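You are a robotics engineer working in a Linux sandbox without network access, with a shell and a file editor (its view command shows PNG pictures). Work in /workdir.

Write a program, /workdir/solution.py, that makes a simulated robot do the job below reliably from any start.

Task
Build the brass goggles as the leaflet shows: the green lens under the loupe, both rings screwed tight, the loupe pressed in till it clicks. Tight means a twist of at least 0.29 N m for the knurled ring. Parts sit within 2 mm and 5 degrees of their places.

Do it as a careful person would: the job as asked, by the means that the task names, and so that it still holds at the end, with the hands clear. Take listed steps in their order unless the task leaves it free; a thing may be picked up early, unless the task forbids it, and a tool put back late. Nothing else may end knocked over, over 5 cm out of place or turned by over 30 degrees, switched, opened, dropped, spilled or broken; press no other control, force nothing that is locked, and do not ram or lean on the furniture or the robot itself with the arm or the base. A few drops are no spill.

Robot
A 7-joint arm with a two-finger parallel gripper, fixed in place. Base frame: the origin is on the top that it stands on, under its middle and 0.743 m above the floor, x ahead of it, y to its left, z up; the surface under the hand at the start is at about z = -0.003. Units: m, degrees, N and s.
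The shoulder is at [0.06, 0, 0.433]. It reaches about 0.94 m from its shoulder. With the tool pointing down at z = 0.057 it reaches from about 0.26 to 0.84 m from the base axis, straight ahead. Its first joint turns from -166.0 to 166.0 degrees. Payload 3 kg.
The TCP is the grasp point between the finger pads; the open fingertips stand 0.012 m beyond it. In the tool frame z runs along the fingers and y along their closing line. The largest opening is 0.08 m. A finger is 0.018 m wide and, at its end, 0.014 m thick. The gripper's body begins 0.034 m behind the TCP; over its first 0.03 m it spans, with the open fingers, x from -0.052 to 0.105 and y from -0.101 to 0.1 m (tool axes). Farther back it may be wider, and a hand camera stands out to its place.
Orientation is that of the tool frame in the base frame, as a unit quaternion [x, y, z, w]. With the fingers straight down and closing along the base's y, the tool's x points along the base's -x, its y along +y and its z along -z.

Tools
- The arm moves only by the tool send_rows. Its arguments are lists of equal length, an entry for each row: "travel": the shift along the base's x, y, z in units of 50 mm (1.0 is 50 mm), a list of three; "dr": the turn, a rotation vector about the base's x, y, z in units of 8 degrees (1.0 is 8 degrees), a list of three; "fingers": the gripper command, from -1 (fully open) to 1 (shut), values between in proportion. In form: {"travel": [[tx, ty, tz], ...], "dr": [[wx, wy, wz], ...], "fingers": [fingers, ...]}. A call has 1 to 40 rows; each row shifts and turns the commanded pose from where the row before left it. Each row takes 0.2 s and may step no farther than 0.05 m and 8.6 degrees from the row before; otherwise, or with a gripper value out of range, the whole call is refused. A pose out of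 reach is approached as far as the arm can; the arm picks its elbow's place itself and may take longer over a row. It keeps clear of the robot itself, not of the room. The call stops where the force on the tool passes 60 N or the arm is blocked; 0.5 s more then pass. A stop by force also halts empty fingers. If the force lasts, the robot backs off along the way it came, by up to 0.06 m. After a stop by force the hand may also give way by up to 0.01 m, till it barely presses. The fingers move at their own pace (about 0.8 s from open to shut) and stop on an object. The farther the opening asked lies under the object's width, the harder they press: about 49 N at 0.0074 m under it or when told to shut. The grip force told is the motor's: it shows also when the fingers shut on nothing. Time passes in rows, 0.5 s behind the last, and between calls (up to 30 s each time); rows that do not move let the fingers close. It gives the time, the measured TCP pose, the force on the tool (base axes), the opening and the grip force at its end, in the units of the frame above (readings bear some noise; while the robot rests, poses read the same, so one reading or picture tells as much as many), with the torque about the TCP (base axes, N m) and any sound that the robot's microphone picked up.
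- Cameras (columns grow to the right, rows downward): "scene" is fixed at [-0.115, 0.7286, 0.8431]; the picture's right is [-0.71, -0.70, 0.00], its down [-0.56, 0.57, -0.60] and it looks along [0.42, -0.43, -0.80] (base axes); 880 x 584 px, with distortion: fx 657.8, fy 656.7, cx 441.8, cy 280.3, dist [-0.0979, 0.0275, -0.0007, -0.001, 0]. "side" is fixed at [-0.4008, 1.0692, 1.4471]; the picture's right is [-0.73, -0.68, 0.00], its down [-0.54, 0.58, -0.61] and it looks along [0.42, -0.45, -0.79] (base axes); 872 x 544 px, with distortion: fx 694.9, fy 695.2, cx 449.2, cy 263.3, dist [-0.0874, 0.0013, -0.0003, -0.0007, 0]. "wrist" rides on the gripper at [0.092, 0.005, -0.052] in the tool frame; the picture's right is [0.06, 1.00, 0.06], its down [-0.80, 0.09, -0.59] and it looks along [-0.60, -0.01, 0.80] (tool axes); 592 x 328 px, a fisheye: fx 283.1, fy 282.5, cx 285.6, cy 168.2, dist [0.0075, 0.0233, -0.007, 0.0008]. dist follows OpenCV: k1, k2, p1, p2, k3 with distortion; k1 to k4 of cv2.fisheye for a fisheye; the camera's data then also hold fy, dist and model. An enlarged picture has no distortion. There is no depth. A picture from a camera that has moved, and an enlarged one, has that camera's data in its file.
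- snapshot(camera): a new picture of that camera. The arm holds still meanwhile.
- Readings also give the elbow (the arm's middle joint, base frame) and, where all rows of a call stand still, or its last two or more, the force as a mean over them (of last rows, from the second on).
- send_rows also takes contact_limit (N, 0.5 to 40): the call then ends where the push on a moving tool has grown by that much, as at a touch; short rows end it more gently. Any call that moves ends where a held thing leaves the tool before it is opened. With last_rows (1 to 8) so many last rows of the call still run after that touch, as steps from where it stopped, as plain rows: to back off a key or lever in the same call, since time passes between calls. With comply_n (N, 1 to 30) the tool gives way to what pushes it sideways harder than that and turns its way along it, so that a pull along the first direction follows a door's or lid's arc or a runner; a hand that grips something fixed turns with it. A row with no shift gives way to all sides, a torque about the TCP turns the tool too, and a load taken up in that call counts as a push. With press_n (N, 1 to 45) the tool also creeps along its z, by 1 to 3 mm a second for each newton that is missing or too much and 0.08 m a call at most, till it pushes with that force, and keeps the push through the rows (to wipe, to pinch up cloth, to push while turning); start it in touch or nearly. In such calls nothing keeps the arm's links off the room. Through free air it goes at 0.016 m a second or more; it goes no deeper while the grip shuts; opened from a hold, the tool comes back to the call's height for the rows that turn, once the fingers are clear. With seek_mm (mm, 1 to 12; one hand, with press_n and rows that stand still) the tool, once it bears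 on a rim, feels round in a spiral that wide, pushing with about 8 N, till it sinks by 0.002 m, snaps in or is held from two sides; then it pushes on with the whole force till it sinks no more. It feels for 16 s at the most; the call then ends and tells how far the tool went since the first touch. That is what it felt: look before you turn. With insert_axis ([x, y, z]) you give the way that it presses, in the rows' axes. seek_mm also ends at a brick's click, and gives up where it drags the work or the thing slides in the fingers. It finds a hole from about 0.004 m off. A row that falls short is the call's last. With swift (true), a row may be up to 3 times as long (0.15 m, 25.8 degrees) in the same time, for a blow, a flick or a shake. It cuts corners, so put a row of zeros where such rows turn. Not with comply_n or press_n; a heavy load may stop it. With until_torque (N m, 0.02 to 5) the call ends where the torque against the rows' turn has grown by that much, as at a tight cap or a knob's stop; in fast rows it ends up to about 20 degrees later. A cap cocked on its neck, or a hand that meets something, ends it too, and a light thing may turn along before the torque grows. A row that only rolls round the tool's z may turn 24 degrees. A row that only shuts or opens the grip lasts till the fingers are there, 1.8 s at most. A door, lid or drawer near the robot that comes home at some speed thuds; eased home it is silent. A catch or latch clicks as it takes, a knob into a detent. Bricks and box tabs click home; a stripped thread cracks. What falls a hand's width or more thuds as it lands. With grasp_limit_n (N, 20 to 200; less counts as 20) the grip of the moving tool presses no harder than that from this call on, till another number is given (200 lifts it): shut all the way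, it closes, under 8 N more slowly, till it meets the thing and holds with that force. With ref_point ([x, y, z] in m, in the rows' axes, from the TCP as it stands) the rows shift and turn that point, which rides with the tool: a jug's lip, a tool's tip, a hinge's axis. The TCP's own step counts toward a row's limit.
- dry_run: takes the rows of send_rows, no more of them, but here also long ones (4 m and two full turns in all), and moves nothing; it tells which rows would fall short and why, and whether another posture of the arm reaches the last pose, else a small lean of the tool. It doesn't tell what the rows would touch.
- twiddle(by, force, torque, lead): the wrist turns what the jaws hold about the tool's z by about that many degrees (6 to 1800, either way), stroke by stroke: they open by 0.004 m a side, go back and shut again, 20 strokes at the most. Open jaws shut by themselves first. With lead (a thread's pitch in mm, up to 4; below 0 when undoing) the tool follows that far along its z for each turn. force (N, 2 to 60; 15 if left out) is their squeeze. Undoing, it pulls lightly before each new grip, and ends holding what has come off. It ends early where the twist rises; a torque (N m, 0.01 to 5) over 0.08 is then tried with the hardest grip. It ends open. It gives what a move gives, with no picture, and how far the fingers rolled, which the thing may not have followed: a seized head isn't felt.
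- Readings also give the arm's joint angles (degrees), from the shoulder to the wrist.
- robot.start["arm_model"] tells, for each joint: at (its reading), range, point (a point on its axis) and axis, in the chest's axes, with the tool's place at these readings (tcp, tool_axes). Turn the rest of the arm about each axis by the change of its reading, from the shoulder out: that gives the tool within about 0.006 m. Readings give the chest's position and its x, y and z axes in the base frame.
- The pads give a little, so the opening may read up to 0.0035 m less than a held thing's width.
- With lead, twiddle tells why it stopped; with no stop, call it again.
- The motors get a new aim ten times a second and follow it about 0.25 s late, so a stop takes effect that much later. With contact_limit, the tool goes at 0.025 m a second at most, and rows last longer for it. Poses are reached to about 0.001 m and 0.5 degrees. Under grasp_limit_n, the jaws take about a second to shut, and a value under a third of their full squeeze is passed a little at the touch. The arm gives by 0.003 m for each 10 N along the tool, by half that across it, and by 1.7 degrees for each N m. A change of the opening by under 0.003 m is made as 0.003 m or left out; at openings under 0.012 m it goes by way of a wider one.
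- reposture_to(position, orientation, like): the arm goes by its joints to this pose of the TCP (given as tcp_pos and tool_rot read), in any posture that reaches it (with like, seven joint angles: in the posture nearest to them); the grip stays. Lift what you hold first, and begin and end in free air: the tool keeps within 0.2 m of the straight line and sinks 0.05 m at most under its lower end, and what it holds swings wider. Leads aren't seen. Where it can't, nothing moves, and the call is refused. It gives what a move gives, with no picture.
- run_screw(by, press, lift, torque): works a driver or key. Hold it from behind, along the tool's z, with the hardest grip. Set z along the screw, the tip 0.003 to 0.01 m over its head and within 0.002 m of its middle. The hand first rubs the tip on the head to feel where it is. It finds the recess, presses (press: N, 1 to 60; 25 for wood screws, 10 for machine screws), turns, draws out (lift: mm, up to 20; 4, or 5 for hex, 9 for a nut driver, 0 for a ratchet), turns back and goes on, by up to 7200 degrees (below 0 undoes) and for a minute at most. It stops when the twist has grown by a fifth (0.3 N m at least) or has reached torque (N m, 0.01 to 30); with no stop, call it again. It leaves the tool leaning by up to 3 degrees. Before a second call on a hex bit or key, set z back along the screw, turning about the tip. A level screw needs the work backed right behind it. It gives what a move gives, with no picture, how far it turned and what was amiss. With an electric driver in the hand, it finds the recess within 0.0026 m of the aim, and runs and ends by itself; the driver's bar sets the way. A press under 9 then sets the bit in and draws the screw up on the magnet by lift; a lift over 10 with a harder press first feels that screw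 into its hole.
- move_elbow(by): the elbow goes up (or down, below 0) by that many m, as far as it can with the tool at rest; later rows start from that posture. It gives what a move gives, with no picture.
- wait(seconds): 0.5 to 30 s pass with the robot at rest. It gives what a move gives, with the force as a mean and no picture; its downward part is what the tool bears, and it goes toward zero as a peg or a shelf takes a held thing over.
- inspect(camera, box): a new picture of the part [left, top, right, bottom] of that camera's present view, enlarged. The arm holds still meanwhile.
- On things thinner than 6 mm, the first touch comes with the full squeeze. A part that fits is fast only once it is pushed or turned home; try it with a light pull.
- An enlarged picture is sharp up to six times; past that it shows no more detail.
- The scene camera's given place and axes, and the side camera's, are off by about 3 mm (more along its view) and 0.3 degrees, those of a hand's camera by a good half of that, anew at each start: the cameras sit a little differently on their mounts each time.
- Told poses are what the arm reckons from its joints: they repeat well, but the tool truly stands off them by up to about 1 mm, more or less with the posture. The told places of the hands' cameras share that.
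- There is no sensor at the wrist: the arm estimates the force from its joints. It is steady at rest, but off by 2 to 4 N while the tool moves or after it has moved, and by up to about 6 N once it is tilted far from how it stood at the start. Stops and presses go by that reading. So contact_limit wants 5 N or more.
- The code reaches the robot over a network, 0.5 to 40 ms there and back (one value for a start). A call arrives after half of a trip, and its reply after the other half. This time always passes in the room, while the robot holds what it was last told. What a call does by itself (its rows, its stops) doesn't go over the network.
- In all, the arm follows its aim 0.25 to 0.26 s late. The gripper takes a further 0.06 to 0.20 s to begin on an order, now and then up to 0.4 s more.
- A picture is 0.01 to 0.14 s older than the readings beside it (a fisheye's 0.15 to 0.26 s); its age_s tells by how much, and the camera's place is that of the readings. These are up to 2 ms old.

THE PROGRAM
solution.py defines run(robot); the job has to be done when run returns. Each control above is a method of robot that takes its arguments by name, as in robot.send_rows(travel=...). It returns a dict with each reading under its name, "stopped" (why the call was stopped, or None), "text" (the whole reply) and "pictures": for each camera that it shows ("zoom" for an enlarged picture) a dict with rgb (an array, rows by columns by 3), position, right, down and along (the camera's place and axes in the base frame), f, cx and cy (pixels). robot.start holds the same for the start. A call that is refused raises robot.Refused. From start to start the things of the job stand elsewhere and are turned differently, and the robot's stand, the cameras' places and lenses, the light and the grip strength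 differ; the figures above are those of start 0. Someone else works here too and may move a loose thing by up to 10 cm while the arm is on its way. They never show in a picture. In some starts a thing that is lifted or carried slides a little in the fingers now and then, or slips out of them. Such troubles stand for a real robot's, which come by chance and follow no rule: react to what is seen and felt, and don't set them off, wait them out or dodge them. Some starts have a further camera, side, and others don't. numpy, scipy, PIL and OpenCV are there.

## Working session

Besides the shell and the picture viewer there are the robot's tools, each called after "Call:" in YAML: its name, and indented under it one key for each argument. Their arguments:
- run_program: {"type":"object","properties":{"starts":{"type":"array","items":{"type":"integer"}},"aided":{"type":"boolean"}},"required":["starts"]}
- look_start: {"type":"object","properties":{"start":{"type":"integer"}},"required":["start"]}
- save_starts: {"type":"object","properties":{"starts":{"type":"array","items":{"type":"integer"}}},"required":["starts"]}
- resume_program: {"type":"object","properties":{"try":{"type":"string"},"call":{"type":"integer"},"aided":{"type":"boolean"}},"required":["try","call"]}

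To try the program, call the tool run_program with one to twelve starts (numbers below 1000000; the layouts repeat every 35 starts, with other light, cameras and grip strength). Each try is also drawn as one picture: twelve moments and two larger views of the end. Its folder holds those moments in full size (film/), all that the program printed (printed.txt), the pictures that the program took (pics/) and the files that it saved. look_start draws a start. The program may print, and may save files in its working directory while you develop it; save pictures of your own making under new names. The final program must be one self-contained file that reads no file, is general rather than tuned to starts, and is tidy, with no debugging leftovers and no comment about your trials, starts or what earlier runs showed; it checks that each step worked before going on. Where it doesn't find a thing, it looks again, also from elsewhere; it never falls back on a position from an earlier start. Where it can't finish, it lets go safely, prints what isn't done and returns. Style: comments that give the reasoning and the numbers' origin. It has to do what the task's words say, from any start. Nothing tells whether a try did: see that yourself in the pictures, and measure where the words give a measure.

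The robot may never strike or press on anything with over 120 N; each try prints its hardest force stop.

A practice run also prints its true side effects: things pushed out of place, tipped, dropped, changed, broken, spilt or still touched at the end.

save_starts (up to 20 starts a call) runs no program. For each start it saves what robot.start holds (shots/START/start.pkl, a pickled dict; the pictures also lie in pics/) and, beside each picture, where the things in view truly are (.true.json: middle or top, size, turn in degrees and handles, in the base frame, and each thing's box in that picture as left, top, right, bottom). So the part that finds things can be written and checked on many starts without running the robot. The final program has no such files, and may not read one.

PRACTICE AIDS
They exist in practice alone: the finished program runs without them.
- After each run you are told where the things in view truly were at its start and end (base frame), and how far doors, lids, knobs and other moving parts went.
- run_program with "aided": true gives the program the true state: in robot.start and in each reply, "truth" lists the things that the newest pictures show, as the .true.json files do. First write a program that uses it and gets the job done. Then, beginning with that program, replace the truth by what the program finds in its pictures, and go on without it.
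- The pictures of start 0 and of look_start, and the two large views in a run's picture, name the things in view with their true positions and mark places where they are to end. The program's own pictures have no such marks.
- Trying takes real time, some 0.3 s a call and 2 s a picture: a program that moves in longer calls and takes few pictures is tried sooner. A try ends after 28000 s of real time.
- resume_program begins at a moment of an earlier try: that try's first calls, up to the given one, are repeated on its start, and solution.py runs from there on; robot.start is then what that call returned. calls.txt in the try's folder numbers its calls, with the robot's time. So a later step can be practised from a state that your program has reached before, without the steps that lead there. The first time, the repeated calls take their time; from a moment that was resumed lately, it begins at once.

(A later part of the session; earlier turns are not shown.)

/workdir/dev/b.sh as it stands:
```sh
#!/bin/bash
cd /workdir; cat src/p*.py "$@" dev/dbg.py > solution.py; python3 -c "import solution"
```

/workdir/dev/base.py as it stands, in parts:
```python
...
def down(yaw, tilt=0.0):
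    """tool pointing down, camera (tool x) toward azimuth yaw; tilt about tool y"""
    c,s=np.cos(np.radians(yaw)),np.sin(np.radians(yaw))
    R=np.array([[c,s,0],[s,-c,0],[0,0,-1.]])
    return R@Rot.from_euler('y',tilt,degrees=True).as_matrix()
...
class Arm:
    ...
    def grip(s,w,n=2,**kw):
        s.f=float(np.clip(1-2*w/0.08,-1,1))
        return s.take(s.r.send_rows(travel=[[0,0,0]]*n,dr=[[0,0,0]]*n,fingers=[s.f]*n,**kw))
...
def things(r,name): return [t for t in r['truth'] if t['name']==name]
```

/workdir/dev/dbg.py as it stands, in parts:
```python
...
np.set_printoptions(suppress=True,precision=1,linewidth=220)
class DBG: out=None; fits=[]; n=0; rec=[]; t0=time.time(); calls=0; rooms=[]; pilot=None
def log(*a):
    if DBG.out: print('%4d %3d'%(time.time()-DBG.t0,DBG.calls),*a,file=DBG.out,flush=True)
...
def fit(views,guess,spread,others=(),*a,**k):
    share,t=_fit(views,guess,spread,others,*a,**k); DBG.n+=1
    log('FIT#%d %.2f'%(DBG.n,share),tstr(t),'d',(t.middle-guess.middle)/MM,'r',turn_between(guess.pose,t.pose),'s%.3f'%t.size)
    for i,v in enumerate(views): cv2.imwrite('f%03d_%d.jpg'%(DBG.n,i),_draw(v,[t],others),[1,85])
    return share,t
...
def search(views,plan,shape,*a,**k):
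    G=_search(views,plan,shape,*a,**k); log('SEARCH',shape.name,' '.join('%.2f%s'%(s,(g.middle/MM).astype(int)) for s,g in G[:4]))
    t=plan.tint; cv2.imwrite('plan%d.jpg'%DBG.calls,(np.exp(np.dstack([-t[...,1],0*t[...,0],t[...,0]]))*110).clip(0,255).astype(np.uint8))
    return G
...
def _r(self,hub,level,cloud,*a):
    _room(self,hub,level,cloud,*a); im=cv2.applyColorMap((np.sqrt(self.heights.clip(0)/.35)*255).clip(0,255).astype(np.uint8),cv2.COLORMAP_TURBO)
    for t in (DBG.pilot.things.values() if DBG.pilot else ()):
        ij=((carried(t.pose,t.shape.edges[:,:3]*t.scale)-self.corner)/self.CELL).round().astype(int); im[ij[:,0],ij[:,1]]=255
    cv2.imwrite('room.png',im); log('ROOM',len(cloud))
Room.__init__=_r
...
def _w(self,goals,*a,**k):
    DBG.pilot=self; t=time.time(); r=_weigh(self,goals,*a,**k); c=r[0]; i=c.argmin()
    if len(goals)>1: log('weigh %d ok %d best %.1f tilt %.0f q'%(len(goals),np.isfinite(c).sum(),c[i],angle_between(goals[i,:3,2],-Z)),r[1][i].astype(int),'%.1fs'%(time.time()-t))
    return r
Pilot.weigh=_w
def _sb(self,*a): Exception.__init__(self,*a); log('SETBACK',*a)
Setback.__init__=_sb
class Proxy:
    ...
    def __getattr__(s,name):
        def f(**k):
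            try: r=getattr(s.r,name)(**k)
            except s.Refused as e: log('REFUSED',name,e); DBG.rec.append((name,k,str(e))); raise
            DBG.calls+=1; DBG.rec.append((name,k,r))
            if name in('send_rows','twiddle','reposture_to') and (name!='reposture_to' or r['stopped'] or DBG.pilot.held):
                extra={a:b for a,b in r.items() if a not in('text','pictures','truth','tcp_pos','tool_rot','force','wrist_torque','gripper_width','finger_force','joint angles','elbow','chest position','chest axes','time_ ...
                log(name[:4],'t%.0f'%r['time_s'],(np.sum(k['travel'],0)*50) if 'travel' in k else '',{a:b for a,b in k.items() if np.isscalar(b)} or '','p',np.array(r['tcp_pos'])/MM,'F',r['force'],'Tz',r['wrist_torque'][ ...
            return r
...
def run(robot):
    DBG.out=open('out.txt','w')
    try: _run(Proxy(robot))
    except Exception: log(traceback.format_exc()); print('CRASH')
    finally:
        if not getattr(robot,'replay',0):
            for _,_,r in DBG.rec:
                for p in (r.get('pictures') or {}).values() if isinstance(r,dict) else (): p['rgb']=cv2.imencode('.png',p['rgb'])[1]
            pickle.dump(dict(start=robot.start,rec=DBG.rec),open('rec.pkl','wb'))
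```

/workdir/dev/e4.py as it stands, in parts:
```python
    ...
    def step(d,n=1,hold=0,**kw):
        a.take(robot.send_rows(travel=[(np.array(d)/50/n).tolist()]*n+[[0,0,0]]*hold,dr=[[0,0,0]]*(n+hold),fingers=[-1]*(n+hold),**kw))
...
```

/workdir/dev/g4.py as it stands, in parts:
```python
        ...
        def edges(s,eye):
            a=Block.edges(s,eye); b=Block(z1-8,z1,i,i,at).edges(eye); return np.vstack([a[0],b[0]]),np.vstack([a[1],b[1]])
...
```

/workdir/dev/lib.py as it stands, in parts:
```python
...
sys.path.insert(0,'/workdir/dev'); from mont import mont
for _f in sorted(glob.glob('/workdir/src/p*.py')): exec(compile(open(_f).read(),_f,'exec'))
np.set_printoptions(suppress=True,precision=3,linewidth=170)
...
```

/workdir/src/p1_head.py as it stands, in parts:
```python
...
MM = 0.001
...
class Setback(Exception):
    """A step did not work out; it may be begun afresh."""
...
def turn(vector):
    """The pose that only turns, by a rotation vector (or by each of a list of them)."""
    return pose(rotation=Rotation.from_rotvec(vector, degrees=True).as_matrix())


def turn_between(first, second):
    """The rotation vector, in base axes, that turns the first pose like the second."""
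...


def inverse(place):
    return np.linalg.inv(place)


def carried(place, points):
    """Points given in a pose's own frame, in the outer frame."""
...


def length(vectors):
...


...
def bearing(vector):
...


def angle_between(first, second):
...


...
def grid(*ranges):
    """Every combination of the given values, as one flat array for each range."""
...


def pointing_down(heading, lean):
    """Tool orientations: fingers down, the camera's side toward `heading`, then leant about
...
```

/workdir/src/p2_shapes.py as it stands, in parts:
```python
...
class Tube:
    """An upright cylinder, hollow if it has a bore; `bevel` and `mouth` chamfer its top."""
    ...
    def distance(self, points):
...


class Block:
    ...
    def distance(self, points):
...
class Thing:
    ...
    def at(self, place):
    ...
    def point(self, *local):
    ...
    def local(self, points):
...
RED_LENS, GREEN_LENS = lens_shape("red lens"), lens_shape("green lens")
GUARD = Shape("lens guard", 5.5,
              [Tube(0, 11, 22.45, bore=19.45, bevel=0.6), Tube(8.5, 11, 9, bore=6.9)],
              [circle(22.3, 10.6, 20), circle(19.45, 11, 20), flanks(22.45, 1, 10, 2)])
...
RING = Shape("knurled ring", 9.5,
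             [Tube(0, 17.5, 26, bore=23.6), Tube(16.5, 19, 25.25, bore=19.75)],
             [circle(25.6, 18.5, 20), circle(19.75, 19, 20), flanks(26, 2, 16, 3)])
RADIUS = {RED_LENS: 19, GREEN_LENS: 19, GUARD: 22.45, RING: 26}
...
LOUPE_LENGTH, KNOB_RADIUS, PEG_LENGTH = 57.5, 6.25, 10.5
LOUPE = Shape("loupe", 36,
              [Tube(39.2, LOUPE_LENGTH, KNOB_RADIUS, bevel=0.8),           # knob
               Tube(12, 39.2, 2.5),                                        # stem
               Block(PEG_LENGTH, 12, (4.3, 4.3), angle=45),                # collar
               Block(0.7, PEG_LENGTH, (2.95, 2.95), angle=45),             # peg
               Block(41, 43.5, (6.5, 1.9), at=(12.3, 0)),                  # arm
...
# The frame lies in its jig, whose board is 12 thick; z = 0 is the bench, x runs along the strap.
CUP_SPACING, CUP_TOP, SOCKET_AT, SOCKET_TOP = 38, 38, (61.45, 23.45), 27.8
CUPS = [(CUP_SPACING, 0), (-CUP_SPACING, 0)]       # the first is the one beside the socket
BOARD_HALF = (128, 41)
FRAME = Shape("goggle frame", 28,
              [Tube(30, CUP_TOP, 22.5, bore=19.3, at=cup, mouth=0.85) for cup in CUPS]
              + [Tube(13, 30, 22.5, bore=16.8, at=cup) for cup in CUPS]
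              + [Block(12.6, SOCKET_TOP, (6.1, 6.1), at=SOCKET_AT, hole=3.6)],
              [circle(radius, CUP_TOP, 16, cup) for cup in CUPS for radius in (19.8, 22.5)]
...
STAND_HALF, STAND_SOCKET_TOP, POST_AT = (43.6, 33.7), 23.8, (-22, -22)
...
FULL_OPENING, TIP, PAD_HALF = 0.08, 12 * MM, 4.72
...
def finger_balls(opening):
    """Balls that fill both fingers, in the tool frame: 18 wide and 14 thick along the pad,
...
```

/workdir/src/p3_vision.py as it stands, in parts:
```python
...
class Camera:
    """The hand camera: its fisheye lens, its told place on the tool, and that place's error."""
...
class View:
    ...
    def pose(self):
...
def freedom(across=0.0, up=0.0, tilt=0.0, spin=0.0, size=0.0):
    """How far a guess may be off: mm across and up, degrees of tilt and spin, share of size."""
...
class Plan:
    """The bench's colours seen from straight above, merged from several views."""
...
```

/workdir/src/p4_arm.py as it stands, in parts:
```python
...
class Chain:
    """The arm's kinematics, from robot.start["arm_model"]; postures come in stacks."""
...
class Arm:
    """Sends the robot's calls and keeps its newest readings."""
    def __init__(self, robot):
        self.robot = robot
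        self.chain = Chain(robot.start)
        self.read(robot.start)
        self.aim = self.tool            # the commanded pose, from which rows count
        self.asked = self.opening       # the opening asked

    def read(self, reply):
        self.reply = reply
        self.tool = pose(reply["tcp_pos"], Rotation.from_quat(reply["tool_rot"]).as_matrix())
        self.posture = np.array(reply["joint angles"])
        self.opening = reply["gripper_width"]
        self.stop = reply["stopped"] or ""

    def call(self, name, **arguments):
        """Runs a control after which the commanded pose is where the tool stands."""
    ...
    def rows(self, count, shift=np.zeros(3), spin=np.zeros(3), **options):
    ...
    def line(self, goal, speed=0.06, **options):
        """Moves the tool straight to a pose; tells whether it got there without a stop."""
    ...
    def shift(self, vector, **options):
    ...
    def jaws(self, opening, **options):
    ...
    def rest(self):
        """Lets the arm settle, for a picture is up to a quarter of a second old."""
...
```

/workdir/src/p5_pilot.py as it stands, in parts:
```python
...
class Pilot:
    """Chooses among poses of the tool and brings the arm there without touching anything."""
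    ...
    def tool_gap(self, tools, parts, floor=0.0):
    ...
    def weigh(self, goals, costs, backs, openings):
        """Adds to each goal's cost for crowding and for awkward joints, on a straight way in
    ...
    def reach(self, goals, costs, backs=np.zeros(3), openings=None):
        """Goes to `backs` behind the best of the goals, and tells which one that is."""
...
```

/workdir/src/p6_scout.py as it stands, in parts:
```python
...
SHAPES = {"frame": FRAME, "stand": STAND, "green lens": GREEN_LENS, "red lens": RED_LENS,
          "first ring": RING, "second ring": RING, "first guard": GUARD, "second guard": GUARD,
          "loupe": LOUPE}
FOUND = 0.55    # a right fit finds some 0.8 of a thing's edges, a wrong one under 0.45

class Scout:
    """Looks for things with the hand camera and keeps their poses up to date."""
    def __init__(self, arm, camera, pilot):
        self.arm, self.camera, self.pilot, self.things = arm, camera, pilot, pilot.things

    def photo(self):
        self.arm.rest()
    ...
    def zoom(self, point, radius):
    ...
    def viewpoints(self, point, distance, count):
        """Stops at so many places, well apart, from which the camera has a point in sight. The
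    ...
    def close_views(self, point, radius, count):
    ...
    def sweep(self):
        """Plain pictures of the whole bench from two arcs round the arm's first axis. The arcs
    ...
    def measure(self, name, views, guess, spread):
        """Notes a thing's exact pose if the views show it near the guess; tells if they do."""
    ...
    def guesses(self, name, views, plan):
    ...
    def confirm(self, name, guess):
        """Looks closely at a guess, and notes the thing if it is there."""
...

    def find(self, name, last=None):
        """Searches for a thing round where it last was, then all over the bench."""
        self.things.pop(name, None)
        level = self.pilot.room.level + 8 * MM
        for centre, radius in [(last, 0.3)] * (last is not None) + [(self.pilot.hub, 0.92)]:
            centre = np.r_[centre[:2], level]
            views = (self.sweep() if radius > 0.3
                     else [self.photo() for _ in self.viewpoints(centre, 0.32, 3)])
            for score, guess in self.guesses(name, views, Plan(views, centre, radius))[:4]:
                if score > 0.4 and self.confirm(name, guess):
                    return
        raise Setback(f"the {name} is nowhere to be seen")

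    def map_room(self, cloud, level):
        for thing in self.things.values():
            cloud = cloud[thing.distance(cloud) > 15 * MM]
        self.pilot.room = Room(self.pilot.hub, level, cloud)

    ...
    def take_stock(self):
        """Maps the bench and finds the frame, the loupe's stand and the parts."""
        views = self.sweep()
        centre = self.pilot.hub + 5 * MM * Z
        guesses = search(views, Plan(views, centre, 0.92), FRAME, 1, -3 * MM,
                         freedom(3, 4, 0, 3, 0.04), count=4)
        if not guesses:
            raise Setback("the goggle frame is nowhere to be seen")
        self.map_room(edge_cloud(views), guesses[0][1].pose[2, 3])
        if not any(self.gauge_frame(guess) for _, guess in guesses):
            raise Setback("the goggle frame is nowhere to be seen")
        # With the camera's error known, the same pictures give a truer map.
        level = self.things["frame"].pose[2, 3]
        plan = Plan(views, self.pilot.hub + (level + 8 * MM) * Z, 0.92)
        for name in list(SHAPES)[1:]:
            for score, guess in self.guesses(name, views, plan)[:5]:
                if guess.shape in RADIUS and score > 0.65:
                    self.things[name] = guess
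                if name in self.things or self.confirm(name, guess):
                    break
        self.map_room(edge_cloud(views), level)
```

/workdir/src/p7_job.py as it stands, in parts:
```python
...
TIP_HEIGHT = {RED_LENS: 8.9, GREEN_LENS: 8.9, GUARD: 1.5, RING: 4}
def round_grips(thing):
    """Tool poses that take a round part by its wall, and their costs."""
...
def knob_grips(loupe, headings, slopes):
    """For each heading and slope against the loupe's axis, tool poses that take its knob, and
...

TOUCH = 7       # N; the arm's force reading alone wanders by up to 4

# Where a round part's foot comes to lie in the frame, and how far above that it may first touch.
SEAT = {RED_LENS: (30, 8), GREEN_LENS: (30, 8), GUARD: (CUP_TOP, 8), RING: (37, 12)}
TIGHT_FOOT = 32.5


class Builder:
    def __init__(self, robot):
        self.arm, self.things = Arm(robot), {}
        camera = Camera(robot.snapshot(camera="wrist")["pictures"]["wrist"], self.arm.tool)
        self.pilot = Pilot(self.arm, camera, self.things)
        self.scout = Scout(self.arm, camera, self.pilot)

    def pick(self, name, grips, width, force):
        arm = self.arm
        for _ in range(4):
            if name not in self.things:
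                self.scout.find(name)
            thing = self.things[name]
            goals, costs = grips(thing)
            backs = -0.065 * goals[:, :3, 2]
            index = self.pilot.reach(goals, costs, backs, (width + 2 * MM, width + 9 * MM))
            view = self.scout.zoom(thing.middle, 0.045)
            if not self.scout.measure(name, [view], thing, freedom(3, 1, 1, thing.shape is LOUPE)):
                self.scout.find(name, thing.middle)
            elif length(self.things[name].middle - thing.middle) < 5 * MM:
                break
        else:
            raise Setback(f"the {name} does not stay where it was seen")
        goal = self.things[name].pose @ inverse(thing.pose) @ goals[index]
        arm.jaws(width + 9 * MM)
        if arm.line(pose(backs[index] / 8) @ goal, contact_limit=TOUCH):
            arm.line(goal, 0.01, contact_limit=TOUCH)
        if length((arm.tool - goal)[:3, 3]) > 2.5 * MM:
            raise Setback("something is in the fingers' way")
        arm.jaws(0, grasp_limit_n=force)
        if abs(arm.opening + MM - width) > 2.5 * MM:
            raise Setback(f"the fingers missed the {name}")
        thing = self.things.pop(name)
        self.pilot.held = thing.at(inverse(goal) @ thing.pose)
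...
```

View /workdir/my/o.png

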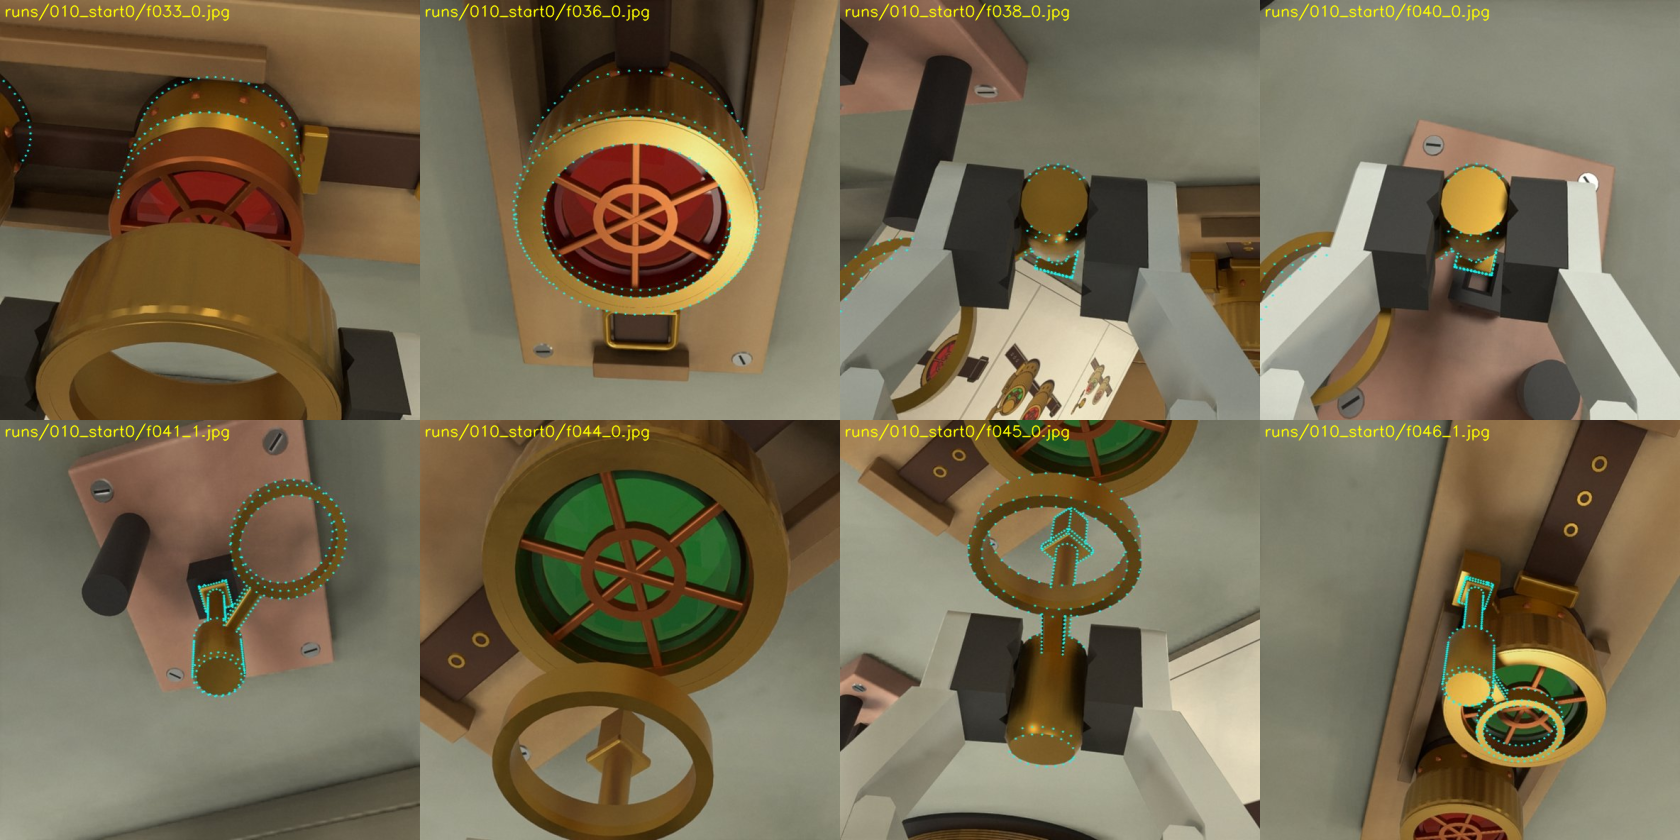

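```bash
cd /workdir && python3 - <<'E'
def sub(f,*pairs):
    s=open('/workdir/src/'+f).read()
    for a,b in zip(pairs[::2],pairs[1::2]):
        assert s.count(a)==1,(f,a,s.count(a)); s=s.replace(a,b)
    open('/workdir/src/'+f,'w').write(s)
open('/workdir/dev/ed.py','w').write('''def sub(f,*pairs):
    import glob
    f=glob.glob('/workdir/src/'+f+'*')[0]; s=open(f).read()
    for a,b in zip(pairs[::2],pairs[1::2]):
        assert s.count(a)==1,(f,a,s.count(a)); s=s.replace(a,b)
    open(f,'w').write(s)
def between(f,a,b,new):
    import glob
    f=glob.glob('/workdir/src/'+f+'*')[0]; s=open(f).read(); assert s.count(a)==1,a
    i=s.index(a); j=s.index(b,i+1) if b else len(s); open(f,'w').write(s[:i]+new+s[j:])
''')
exec(open('/workdir/dev/ed.py').read())
sub('p2','''[Tube(30, CUP_TOP, 22.5, bore=19.3, at=cup, mouth=0.85) for cup in CUPS]
              + [Tube(13, 30, 22.5, bore=16.8, at=cup) for cup in CUPS]''','''[Tube(17, CUP_TOP, 22.5, bore=19.3, at=cup, mouth=0.85) for cup in CUPS]
              + [Tube(17, LEDGE, 19.3, bore=16.8, at=cup) for cup in CUPS]''','hole=3.6','hole=4',
'''CUP_SPACING, CUP_TOP, SOCKET_AT, SOCKET_TOP = 38, 38, (61.45, 23.45), 27.8
CUPS = [(CUP_SPACING, 0), (-CUP_SPACING, 0)]       # the first is the one beside the socket''','''CUPS = [(38, 0), (-38, 0)]       # the first is the one beside the loupe's socket
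LEDGE, CUP_TOP, SOCKET_AT, SOCKET_TOP = 30, 38, (61.45, 23.45), 27.8''')
sub('p4','''        self.chain = Chain(robot.start)
''','''        self.chain = Chain(robot.start)
        self.sounds = ""
''','''        self.reply = reply
''','''        self.force, self.torque = np.array(reply["force"]), np.array(reply["wrist_torque"])
        self.sounds += str(reply.get("heard") or "")
''')
between('p6','    def find(self','    def map_room','''    def lose(self, name, near):
        self.things.pop(name, None)
        self.last_seen[name] = near

    def where(self, name):
        """A thing as last seen. One that is missing is sought round where it last was, and
        then all over the bench."""
        if name in self.things:
            return self.things[name]
        for nearby in (True, False) if name in self.last_seen else (False,):
            centre = self.last_seen[name] if nearby else self.pilot.hub
            centre = np.r_[centre[:2], self.pilot.room.level + 8 * MM]
            views = [self.photo() for _ in self.viewpoints(centre, 0.3, 3)] if nearby else self.sweep()
            plan = Plan(views, centre, 0.25 if nearby else REACH)
            for score, guess in self.guesses(name, views, plan)[:4]:
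                if score > 0.3 and self.confirm(name, guess):
                    return self.things[name]
        raise Setback(f"the {name} is nowhere to be seen")

''')
sub('p6','''pilot, pilot.things
''','''pilot, pilot.things
        self.last_seen = {}
''','Plan(views, centre, 0.92)','Plan(views, centre, REACH)','* Z, 0.92)','* Z, REACH)','FOUND = 0.55 ','REACH = 0.92    # no part farther from the first axis could be taken\nFOUND = 0.55 ')
between('p7','TOUCH = 7',None,'''TOUCH = 7       # N; the arm's force reading alone wanders by up to 4
HOVER = 0.022   # how far over the first touch a part is checked, with its seat still in sight

# Where a round part's foot comes to lie in the frame, and how far over that it may first touch.
# A ring lies on the start of its thread; three turns of 1.5 mm pitch then draw it down.
SEAT = {RED_LENS: (LEDGE, 8), GREEN_LENS: (LEDGE, 8), GUARD: (CUP_TOP, 8), RING: (37.2, 12)}
PITCH, TIGHT_FOOT = 1.5, 33

# Tight is 0.29 N m, and the wrist's own friction adds up to 0.2 to its reading.
TIGHT_READING, AIMED_READING = 0.5, 0.65


class Builder:
    """The steps of the job. Each begins from where things are, so it can be tried again."""

    def __init__(self, robot):
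        self.arm, self.things = Arm(robot), {}
        camera = Camera(robot.snapshot(camera="wrist")["pictures"]["wrist"], self.arm.tool)
        self.pilot = Pilot(self.arm, camera, self.things)
        self.scout = Scout(self.arm, camera, self.pilot)
        self.taken = None       # the held part's name and the tool's pose when it took it

    def pick(self, name, goals, costs, width, force):
        """Takes a part by the best of the grips, after a last look that it is still there."""
        arm, thing = self.arm, self.things[name]
        backs = -0.065 * goals[:, :3, 2]
        index = self.pilot.reach(goals, costs, backs, (width + 2 * MM, width + 9 * MM))
        view = self.scout.zoom(thing.middle, 0.045)
        if not self.scout.measure(name, [view], thing, freedom(3, 1, 1, thing.shape is LOUPE)):
            self.scout.lose(name, thing.middle)
            raise Setback(f"the {name} is no longer where it was")
        seen = self.things[name]
        if length(seen.middle - thing.middle) > 6 * MM:
            raise Setback(f"the {name} has shifted")
        goal = pose(seen.middle - thing.middle) @ goals[index]
        arm.jaws(width + 9 * MM)
        if arm.line(pose(backs[index] / 8) @ goal, contact_limit=TOUCH):
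            arm.line(goal, 0.01, contact_limit=TOUCH)
        if length((arm.tool - goal)[:3, 3]) > 2.5 * MM:
            self.scout.lose(name, seen.middle)
            raise Setback(f"the fingers met something on their way to the {name}")
        arm.jaws(0, grasp_limit_n=force)
        if abs(arm.opening - width) > 2.5 * MM:
            self.scout.lose(name, seen.middle)
            raise Setback(f"the fingers missed the {name}")
        self.taken = name, goal
        self.pilot.held = seen.at(inverse(goal) @ self.things.pop(name).pose)
        upright = seen.pose[2, 2] > 0.9         # then it may sit in something: draw it out straight
        arm.shift(0.04 * (seen.pose[:3, 2] if upright else Z), speed=0.04)
        self.measure_held()

    def measure_held(self):
        """Sees how the part lies in the fingers now; it may have slid."""
        held = self.pilot.held
        guess, loupe = held.at(self.arm.tool @ held.pose), held.shape is LOUPE
        view = self.scout.zoom(guess.middle, 0.055 if loupe else 0.04)
        share, seen = fit([view], guess, freedom(2, 2, 4, 4 * loupe), tries=24)
        if share < FOUND:
            raise Setback(f"the {self.taken[0]} is not in the fingers as it was taken")
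        self.pilot.held = seen.at(inverse(view.tool) @ seen.pose)

    def lower(self, base, seats, costs, depth, allowance):
        """Lowers the held part into the best of the seats, which are poses in the base thing's
        own frame. It may touch `depth` above the seat and must get within `allowance` of it."""
        arm, pilot, scout = self.arm, self.pilot, self.scout

        def goals():
            return self.things[base].pose @ seats @ inverse(pilot.held.pose)

        for _ in range(5):
            index = pilot.reach(goals(), costs, (depth + HOVER) * Z)
            planned = goals()[index]
            view = scout.zoom(carried(self.things[base].pose, seats[index, :3, 3]), 0.05)
            scout.measure(base, [view], self.things[base], freedom(0.7, 0.4, 0, 0.5))
            self.measure_held()
            goal = goals()[index]
            if length((goal - planned)[:3, 3]) > 4 * MM or length(turn_between(goal, planned)) > 4:
                continue
            if arm.line(pose((depth + 3 * MM) * Z) @ goal, contact_limit=TOUCH):
                arm.line(pose(-MM * Z) @ goal, 0.008, contact_limit=TOUCH + 2)
            if (arm.tool - goal)[2, 3] < allowance:
                return
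            arm.line(pose((depth + HOVER) * Z) @ goal, 0.03)
        raise Setback(f"the {self.taken[0]} does not go into its seat")

    def let_go(self):
        """Opens a little, rises clear, and only then opens wide."""
        arm, held = self.arm, self.pilot.held
        if held:
            self.things[self.taken[0]], self.pilot.held = held.at(arm.tool @ held.pose), None
        arm.jaws(max(arm.asked, arm.opening + 10 * MM * (arm.asked == 0)))
        if arm.tool[2, 3] < 0.1:
            arm.shift(0.05 * Z)
        arm.jaws(FULL_OPENING)

    def lies_at(self, name, seat, within):
        """Whether a part, as last seen, stands upright at a point of the frame (in its mm)."""
        thing = self.scout.where(name)
        off = self.things["frame"].local(thing.pose[:3, 3]) - seat
        return max(length(off[:2]), abs(off[2])) < within and angle_between(thing.pose[:3, 2], Z) < 3.5

    def check(self, name, seat, within):
        """Looks whether a part that was let go sits in its seat; in doubt, from more sides."""
        for count in (1, 3):
            frame = self.things["frame"]
            views = self.scout.close_views(frame.point(*seat) + 0.012 * Z, 0.055, count)
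            # The frame has a little play in its jig.
            self.scout.measure("frame", views, frame, freedom(0.7, 0.4, 0, 1))
            found = self.scout.measure(name, views, self.things[name],
                                       freedom(1.5, 1.5, 3, 2 * (name == "loupe")))
            if found and self.lies_at(name, seat, within):
                return
        if not found:
            self.scout.lose(name, frame.point(*seat))
        raise Setback(f"the {name} does not sit right")

    def survey(self):
        self.arm.jaws(FULL_OPENING)
        self.arm.shift(max(0.37 - self.arm.tool[2, 3], 0) * Z, speed=0.15)
        self.scout.take_stock()

    def mount(self, name, cup):
        """Sets a lens, a guard or a ring on one of the cups."""
        shape, scale = SHAPES[name], self.things["frame"].scale
        foot, depth = SEAT[shape]
        seat = np.r_[CUPS[cup], foot]
        if self.lies_at(name, seat, 1.5):
            return
        thing = self.things[name]
        rim = carried(thing.pose, shape.edges[:, :3] * scale)
        way_up = rim + np.linspace(0, 0.03, 7)[:, None, None] * Z
        if self.scout.where("loupe").distance(way_up).min() < 3 * MM:
            self.stand_loupe()
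        self.pick(name, *round_grips(thing), 2 * RADIUS[shape] * scale, 35)
        # A guard's spokes go along the strap, as on the leaflet. Leaning fingers would meet the
        # cup before a lens is right down, so they may let it slide the last bit.
        spin, short = grid(np.arange(0, 360, 60 if shape is GUARD else 10), (0, 1.5, 3, 4.5))
        seats = pose(seat * scale + np.outer(short, Z) * MM) @ turn(np.outer(spin, Z))
        self.lower("frame", seats, 2 * short, depth * scale, 2 * MM)
        self.let_go()
        self.check(name, seat, 1.5)

    def screw_on(self, name, cup):
        """Sets a ring on its thread, runs it down, and draws it tight."""
        arm, tight = self.arm, np.r_[CUPS[cup], TIGHT_FOOT]
        if not self.lies_at(name, tight + 1.5 * Z, 2.5):        # not on its thread yet
            self.mount(name, cup)
        frame, ring = self.things["frame"], self.things[name]
        opening = 2 * RADIUS[RING] * ring.scale + 7 * MM
        centre = np.r_[frame.point(*tight)[:2], ring.point(0, 0, TIP_HEIGHT[RING])[2] + TIP]
        goals = pose(centre) @ pointing_down(np.arange(0, 360, 10), 0)
        goal = goals[self.pilot.reach(goals, 0, 0.04 * Z, [opening])]
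        arm.jaws(opening)
        if not arm.line(goal, 0.02, contact_limit=TOUCH, grasp_limit_n=200):
            self.scout.lose(name, ring.middle)
            raise Setback(f"the fingers met something on their way to the {name}")
        arm.call("twiddle", by=1260, force=20, torque=0.3, lead=PITCH * ring.size)
        # The seat stiffens by about 0.05 N m a degree, so small steps find the twist closely.
        arm.jaws(opening)
        arm.rows(3, spin=20 * Z)
        arm.jaws(0)
        twist = 0
        for _ in range(30):
            arm.rows(1, spin=-1.5 * Z)
            twist = max(twist, arm.torque[2])
            if twist > AIMED_READING:
                break
        self.let_go()
        self.things[name] = ring.at(pose(frame.point(*tight)))
        self.check(name, tight, 1.2)
        if twist < TIGHT_READING:
            raise Setback(f"the {name} is not tight")

    def stand_seats(self):
        """The four ways in which the loupe's square peg fits its stand."""
        stand = self.scout.where("stand")
        return (pose((STAND_SOCKET_TOP - PEG_LENGTH) * stand.scale * Z)
                @ turn(np.outer((45, 135, 225, 315), Z)))

    def lying_grips(self, loupe):
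        """Grips across the knob of the lying loupe, costed also by how well the arm can then
        set it upright in its stand. For each slope, the deepest that has room is kept."""
        width, up = 2 * KNOB_RADIUS * loupe.scale, bearing(loupe.pose[2, :3])
        tips = np.vstack([finger_balls(width + more * MM) for more in (2, 9)])
        tips = tips[tips[:, 2] > -15 * MM]
        grips, prices = [], []
        for roll, side, slope in itertools.product((0, -12, 12), (-1, 1), (85, 80, 75, 70, 60, 52, 45)):
            goals, costs = knob_grips(loupe, [up + roll + 90 + 90 * side], [side * slope])
            costs[self.pilot.tool_gap(goals, tips) < 0.7 * MM] = np.inf
            grips.append(goals[costs.argmin()])
            prices.append(costs.min())
        seats = self.stand_seats()
        stood = (self.things["stand"].pose @ seats @ inverse(loupe.pose))[:, None] @ grips
        costs = self.pilot.weigh(stood.reshape(-1, 4, 4), np.tile(prices, 4), 0.033 * Z, [width])[0]
        return np.array(grips), costs.reshape(4, -1).min(0)

    def stand_loupe(self):
        """The loupe lies on its side, but must be held from above to go into the frame; its
        stand holds it upright while the hand changes its grip."""
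        loupe = self.scout.where("loupe")
        if loupe.pose[2, 2] > 0.9:
            return
        self.pick("loupe", *self.lying_grips(loupe), 2 * KNOB_RADIUS * loupe.scale, 200)
        self.lower("stand", self.stand_seats(), 0, PEG_LENGTH * loupe.scale, 3 * MM)
        self.let_go()
        loupe = self.things["loupe"]
        if not self.scout.confirm("loupe", loupe):
            self.scout.lose("loupe", loupe.middle)
            raise Setback("the loupe does not stand in its stand")

    def press(self, most):
        """Pushes down in steps of 5 N until something clicks, giving way to any push sideways:
        the arm yields by 0.3 mm a newton along the tool and by half that across it."""
        arm = self.arm
        first, floor = arm.force * (1, 1, 0), arm.tool[2, 3] - 7 * MM
        for _ in range(16):
            if arm.sounds or arm.force[2] > most or arm.tool[2, 3] < floor:
                break
            arm.shift((arm.force - first) * (0.1, 0.1, 0) * MM - 1.5 * MM * Z)
        arm.line(arm.tool)

    def fit_loupe(self):
        """Plugs the loupe into the frame, with its lens over the green one."""
        arm, scale = self.arm, self.things["frame"].scale
        seat = np.r_[SOCKET_AT, SOCKET_TOP - PEG_LENGTH]
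        if not self.lies_at("loupe", seat, 4):
            self.stand_loupe()
            self.pick("loupe", *knob_grips(self.things["loupe"], (0, 180), [0]),
                      2 * KNOB_RADIUS * scale, 200)
            arm.sounds = ""
            self.lower("frame", pose(seat * scale) @ turn([225 * Z]), 0, PEG_LENGTH * scale, 4 * MM)
            self.press(25)                      # more would slide the knob through the pads
            self.let_go()
        if not arm.sounds:
            top = self.things["loupe"].point(0, 0, LOUPE_LENGTH)
            goals = pose(top + (TIP + 4 * MM) * Z) @ pointing_down(np.arange(0, 360, 15), 0)
            arm.jaws(0)
            goal = goals[self.pilot.reach(goals, 0, 0.02 * Z)]
            arm.line(pose(-8 * MM * Z) @ goal, 0.01, contact_limit=TOUCH)
            self.press(48)                      # push fits take up to 42 N; the arm stops at 60
            self.let_go()
        self.check("loupe", seat, 1.2)
        if not arm.sounds:
            raise Setback("the loupe has not clicked")

    def recover(self):
        """Frees the hand after a setback. A part still held goes back where it came from."""
        arm, pilot = self.arm, self.pilot
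        if pilot.held:
            name, origin = self.taken
            with contextlib.suppress(Setback):
                arm.rest()
                if arm.opening > 3 * MM:
                    pilot.reach((pose(0.03 * Z) @ origin)[None], 0)
                    arm.line(origin, 0.015, contact_limit=TOUCH)
            pilot.held = None
            self.scout.lose(name, arm.tool[:3, 3])
        self.let_go()

    def withdraw(self):
        next(self.scout.viewpoints(self.things["frame"].middle, 0.3, 1))

    def build(self):
        """Takes the leaflet's steps in order; a step that keeps failing ends the job."""
        steps = [("find the kit", self.survey),
                 ("set the green lens in its cup", self.mount, "green lens", 0),
                 ("set the red lens in its cup", self.mount, "red lens", 1),
                 ("put a guard over the green lens", self.mount, "first guard", 0),
                 ("put a guard over the red lens", self.mount, "second guard", 1),
                 ("screw a ring over the green lens", self.screw_on, "first ring", 0),
                 ("screw a ring over the red lens", self.screw_on, "second ring", 1),
                 ("click the loupe in", self.fit_loupe),
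                 ("take the hand away", self.withdraw)]
        for index, (_, step, *arguments) in enumerate(steps):
            for _ in range(8):
                try:
                    step(*arguments)
                    break
                except (Setback, self.arm.robot.Refused) as setback:
                    reason = setback
                    self.recover()
            else:
                print(f"Stopped because {reason}. Not done:",
                      "; ".join(title for title, *_ in steps[index:]))
                return
        print("The goggles are built.")


def run(robot):
    Builder(robot).build()
''')
s=open('/workdir/dev/dbg.py').read()
s=s.replace("if not getattr(robot,'replay',0):","if type(robot).__name__!='Replay':")
s=s.replace("def _sb(self,*a): Exception.__init__(self,*a); log('SETBACK',*a)","""def _state():
    p=DBG.pilot; f=lambda t:t and (t.shape.name,t.pose,t.size)
    return dict(things={k:f(t) for k,t in p.things.items()},held=f(p.held),posture=p.arm.posture,opening=p.arm.opening,err=DBG.cam.error,weigh=DBG.weigh)
def _sb(self,*a):
    Exception.__init__(self,*a)
    if DBG.pilot and DBG.pilot.things: log('SETBACK',*a); pickle.dump(_state(),open('sb%d.pkl'%DBG.calls,'wb'))
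def _wrapstep(n):
    g=getattr(Builder,n)
    def f(self,*a):
        DBG.cam=self.scout.camera; DBG.pilot=self.pilot; log('STEP',n,*a); pickle.dump(_state(),open('st%d.pkl'%DBG.calls,'wb')); return g(self,*a)
    setattr(Builder,n,f)
for _n in('survey','mount','screw_on','stand_loupe','fit_loupe','withdraw'): _wrapstep(_n)
_lies=Builder.lies_at
def _l(self,name,seat,within):
    r=_lies(self,name,seat,within); off=self.things['frame'].local(self.things[name].pose[:3,3])-seat
    if length(off)<15: log('AT',name,r,off,'tilt%.1f'%angle_between(self.things[name].pose[:3,2],Z))
    return r
Builder.lies_at=_l""")
s=s.replace("rooms=[]; pilot=None","weigh=None; pilot=None; cam=None")
s=s.replace("DBG.pilot=self; t=time.time();","DBG.pilot=self; DBG.weigh=(goals,*a); t=time.time();")
s=s.replace("cv2.imwrite('room.png',im);","cv2.imwrite('room.png',im); pickle.dump((hub,level,cloud),open('room.pkl','wb'));")
s=s.replace("str(extra)[:150]","str(extra).replace('the force on the tool changed by as much as was asked','TOUCH').split('; the commanded')[0][:150]")
open('/workdir/dev/dbg.py','w').write(s)
E
cat > dev/sum.py <<'E'
import sys,glob,re
for d in sorted(sum([glob.glob(f'/workdir/runs/{r}*') for r in sys.argv[1:]],[]),key=lambda d:int(d.split('start')[1])):
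    L=open(d+'/out.txt').read().split('\n'); o=[]; tz=0; prev=''
    for l in L:
        w=l.split()
        if len(w)<3: continue
        if w[2]=='SETBACK': o.append('\n   @%s %s'%(w[1],' '.join(w[3:])[:90]))
        if w[2]=='REFUSED': o.append('REF@'+w[1])
        if w[2].startswith('FIT') and float(w[3])<.66 and w[4]!='goggle': o.append('%s=%s(%s)'%(w[2][3:],w[3],w[4]))
        if w[2]=='AT' and 'False' in l: o.append('@%s %s'%(w[1],' '.join(w[3:])))
        if w[2]=='weigh' and w[7]!='inf' and float(w[7])>14: o.append('cost%s@%s'%(w[7],w[1]))
        if w[2]=='twid': o.append('tw'+re.search(r"rolled': (\d+)",l)[1]+('' if 'rose' in l else '!'))
        m=re.search(r'Tz (\S+)',l)
        if m: tz=max(tz,float(m[1]))
        if w[2]=='STEP':
            if tz>.4: o.append('T%.2f'%tz)
            tz=0
        if 'heard' in l: o.append(re.search(r"heard': '([^']*)",l)[1]+'@%s(%s)'%(w[1],prev))
        m=re.search(r'F \[.*?, .*?, (\S+)\]',l)
        if m: prev=m[1]
        if 'Traceback' in l: o.append('CRASH '+L[-3][:100])
    print(d.split('/')[-1],open(d+'/printed.txt').read().strip()[:75].replace('The goggles are built.','OK'),'%ss'%[l for l in L if re.match(r' *\d+ +\d+ ',l)][-1].split()[0],*o)
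E
dev/b.sh
```

```text
(no output)
```

Call:
run_program:
  starts: [1,2,3,7,12,25,31,33]

```text
start 1: the program did not end by itself; ended at 38 s after 45 calls; force stops 0; side effects: none; picture: runs/014_start1/film.png
truly, at the start (base frame, m): 
truly, at the end (base frame, m): red lens middle [0.27, 0.215, 0.001], turned 99.0 degrees; lens guard middle [0.414, 0.376, -0.002], turned 99.0 degrees; green lens middle [0.422, 0.479, 0.001], turned 56.0 degrees; lens guard middle [0.4, 0.29, -0.002], turned -46.0 degrees; knurled ring middle [0.223, 0.744, 0.003], turned 64.0 degrees; knurled ring middle [0.356, 0.029, 0.003], turned -94.0 degrees; clip-on loupe middle [0.393, 0.101, 0.012], turned -12.0 degrees

start 2: the program did not end by itself; ended at 182 s after 90 calls; force stops 0; side effects: none; picture: runs/014_start2/film.png
truly, at the start (base frame, m): red lens middle [0.0, -0.204, 0.001], turned 128.0 degrees; lens guard middle [0.187, -0.559, -0.001], turned -58.0 degrees; green lens middle [0.102, -0.789, 0.001], turned -59.0 degrees; lens guard middle [0.175, -0.369, -0.001], turned 122.0 degrees; knurled ring middle [0.287, -0.679, 0.003], turned 63.0 degrees; knurled ring middle [-0.164, -0.521, 0.003], turned 163.0 degrees; clip-on loupe middle [0.131, -0.463, 0.004], turned 59.0 degrees; goggle frame middle [0.089, -0.581, 0.018], turned 132.0 degrees; rivet box middle [-0.272, -0.219, 0.019], turned -141.0 degrees
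truly, at the end (base frame, m): red lens middle [0.0, -0.204, 0.001], turned 128.0 degrees; lens guard middle [0.187, -0.559, -0.001], turned -58.0 degrees; green lens middle [0.102, -0.789, 0.001], turned -59.0 degrees; lens guard middle [0.175, -0.369, -0.001], turned 122.0 degrees; knurled ring middle [0.287, -0.679, 0.003], turned 63.0 degrees; knurled ring middle [-0.164, -0.521, 0.003], turned 163.0 degrees; clip-on loupe middle [0.131, -0.463, 0.004], turned 59.0 degrees; goggle frame middle [0.089, -0.581, 0.018], turned 132.0 degrees

start 3: the program ran to its end; ended at 338 s after 176 calls; force stops 0; side effects: none; picture: runs/014_start3/film.png
truly, at the start (base frame, m): red lens middle [0.266, 0.206, -0.001], turned -68.0 degrees; lens guard middle [0.398, 0.403, -0.003], turned 167.0 degrees; green lens middle [0.24, 0.321, -0.001], turned 100.0 degrees; lens guard middle [0.362, 0.554, -0.003], turned -173.0 degrees; knurled ring middle [0.298, 0.737, 0.001], turned 68.0 degrees; knurled ring middle [0.104, 0.48, 0.001], turned -71.0 degrees; clip-on loupe middle [0.381, 0.526, 0.005], turned -161.0 degrees; gold filament spool middle [0.548, 0.055, 0.023], turned -104.0 degrees; rivet box middle [0.288, -0.001, 0.017], turned 5.0 degrees; leaflet middle [0.562, 0.433, 0.129], turned -92.0 degrees
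truly, at the end (base frame, m): red lens middle [0.284, 0.525, 0.028], turned 51.0 degrees; lens guard middle [0.281, 0.453, 0.033], turned -152.0 degrees; green lens middle [0.281, 0.453, 0.028], turned 144.0 degrees; lens guard middle [0.362, 0.554, -0.003], turned -173.0 degrees; knurled ring middle [0.298, 0.737, 0.001], turned 68.0 degrees; knurled ring middle [0.104, 0.48, 0.001], turned -71.0 degrees; clip-on loupe middle [0.381, 0.526, 0.005], turned -161.0 degrees; goggle frame middle [0.285, 0.489, 0.015], turned -93.0 degrees; leaflet middle [0.562, 0.433, 0.129], turned -92.0 degrees
Stopped because the hand finds no room there. Not done: put a guard over the red lens; screw a ring over the green lens; screw a ring over the red lens; click the loupe in; take the hand away

start 7: the program ran to its end; ended at 1492 s after 932 calls; force stops 0; side effects: none; picture: runs/014_start7/film.png
truly, at the start (base frame, m): red lens middle [0.152, 0.327, 0.002], turned -177.0 degrees; lens guard middle [0.117, 0.503, -0.001], turned 5.0 degrees; green lens middle [0.332, 0.677, 0.002], turned -78.0 degrees; lens guard middle [0.192, 0.444, -0.001], turned 6.0 degrees; knurled ring middle [0.403, 0.525, 0.003], turned -84.0 degrees; knurled ring middle [0.416, 0.461, 0.003], turned -90.0 degrees; clip-on loupe middle [0.379, 0.2, 0.013], turned -7.0 degrees; goggle frame middle [0.284, 0.524, 0.018], turned -87.0 degrees
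truly, at the end (base frame, m): red lens middle [0.209, 0.56, 0.019], turned -65.0 degrees; lens guard middle [0.206, 0.631, 0.024], turned 160.0 degrees; green lens middle [0.206, 0.631, 0.019], turned 113.0 degrees; lens guard middle [0.209, 0.56, 0.024], turned 127.0 degrees; knurled ring middle [0.206, 0.631, 0.022], turned -81.0 degrees; knurled ring middle [0.209, 0.561, 0.025], turned -99.0 degrees; clip-on loupe middle [0.379, 0.2, 0.013], turned -7.0 degrees; goggle frame middle [0.205, 0.596, 0.006], turned 92.0 degrees; leaflet middle [0.57, 0.596, 0.125], turned -88.0 degrees; offcut box middle [0.25, 0.995, 0.023], turned -164.0 degrees
Stopped because the second ring does not go into its seat. Not done: screw a ring over the red lens; click the loupe in; take the hand away

start 12: the program ran to its end; ended at 885 s after 476 calls; force stops 0; side effects: none; picture: runs/014_start12/film.png
truly, at the start (base frame, m): red lens middle [0.338, -0.033, 0.007], turned -167.0 degrees; lens guard middle [0.244, -0.016, 0.005], turned -56.0 degrees; green lens middle [0.634, 0.33, 0.007], turned 105.0 degrees; lens guard middle [0.463, 0.03, 0.005], turned -9.0 degrees; knurled ring middle [0.349, 0.247, 0.008], turned 174.0 degrees; knurled ring middle [0.248, 0.116, 0.008], turned 62.0 degrees; clip-on loupe middle [0.31, -0.06, 0.009], turned -173.0 degrees; leaflet middle [0.62, -0.056, 0.134], turned -132.0 degrees; gold filament spool middle [0.325, -0.406, 0.033], turned -142.0 degrees; goggle frame middle [0.377, 0.114, 0.023], turned -129.0 degrees
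truly, at the end (base frame, m): red lens middle [0.397, 0.143, 0.035], turned -102.0 degrees; lens guard middle [0.397, 0.143, 0.04], turned 51.0 degrees; green lens middle [0.352, 0.088, 0.035], turned 22.0 degrees; lens guard middle [0.352, 0.088, 0.04], turned -70.0 degrees; knurled ring middle [0.352, 0.088, 0.039], turned -152.0 degrees; knurled ring middle [0.397, 0.143, 0.039], turned -132.0 degrees; clip-on loupe middle [0.353, 0.076, 0.043], turned -130.0 degrees; goggle frame middle [0.377, 0.114, 0.023], turned -130.0 degrees; leaflet middle [0.62, -0.056, 0.134], turned -132.0 degrees
The goggles are built.

start 25: the program ran to its end; ended at 1320 s after 976 calls; force stops 0; side effects: none; picture: runs/014_start25/film.png
truly, at the start (base frame, m): red lens middle [0.629, 0.051, 0.003], turned -138.0 degrees; lens guard middle [0.51, -0.017, 0.001], turned 163.0 degrees; green lens middle [0.422, 0.172, 0.003], turned -146.0 degrees; lens guard middle [0.34, 0.009, 0.001], turned -31.0 degrees; knurled ring middle [0.746, 0.272, 0.005], turned -59.0 degrees; knurled ring middle [0.714, 0.119, 0.005], turned 78.0 degrees; clip-on loupe middle [0.301, 0.043, 0.006], turned -101.0 degrees; goggle frame middle [0.542, 0.12, 0.021], turned -132.0 degrees; leaflet middle [0.818, -0.027, 0.12], turned -134.0 degrees
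truly, at the end (base frame, m): 
Stopped because the first ring is nowhere to be seen. Not done: screw a ring over the green lens; screw a ring over the red lens; click the loupe in; take the hand away

start 31: the program did not end by itself; ended at 48 s after 57 calls; force stops 0; side effects: none; picture: runs/014_start31/film.png
truly, at the start (base frame, m): red lens middle [0.527, 0.239, 0.004], turned 102.0 degrees; lens guard middle [0.184, -0.045, 0.001], turned 36.0 degrees; green lens middle [0.61, 0.116, 0.004], turned -62.0 degrees; lens guard middle [0.527, 0.019, 0.001], turned 97.0 degrees; knurled ring middle [0.418, 0.316, 0.006], turned -159.0 degrees; knurled ring middle [0.712, 0.108, 0.006], turned 99.0 degrees; clip-on loupe middle [0.237, -0.212, 0.006], turned -26.0 degrees; goggle frame middle [0.437, 0.089, 0.022], turned -133.0 degrees; leaflet middle [0.584, -0.163, 0.12], turned -130.0 degrees
truly, at the end (base frame, m): red lens middle [0.527, 0.239, 0.004], turned 102.0 degrees; lens guard middle [0.184, -0.045, 0.001], turned 36.0 degrees; green lens middle [0.61, 0.116, 0.004], turned -62.0 degrees; lens guard middle [0.527, 0.019, 0.001], turned 97.0 degrees; knurled ring middle [0.418, 0.316, 0.006], turned -159.0 degrees; knurled ring middle [0.712, 0.108, 0.006], turned 99.0 degrees; clip-on loupe middle [0.237, -0.212, 0.006], turned -26.0 degrees; rivet box middle [0.113, -0.308, 0.023], turned -39.0 degrees

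start 33: the program did not end by itself; ended at 40 s after 45 calls; force stops 0; side effects: none; picture: runs/014_start33/film.png
truly, at the start (base frame, m): red lens middle [0.312, 0.757, 0.001], turned 125.0 degrees; lens guard middle [0.434, 0.727, -0.002], turned -13.0 degrees; green lens middle [0.461, 0.59, 0.001], turned -137.0 degrees; lens guard middle [0.237, 0.39, -0.002], turned -96.0 degrees; knurled ring middle [0.227, 0.608, 0.002], turned -70.0 degrees; knurled ring middle [0.454, 0.37, 0.002], turned 105.0 degrees; clip-on loupe middle [0.282, 0.294, 0.003], turned 26.0 degrees
truly, at the end (base frame, m):
```

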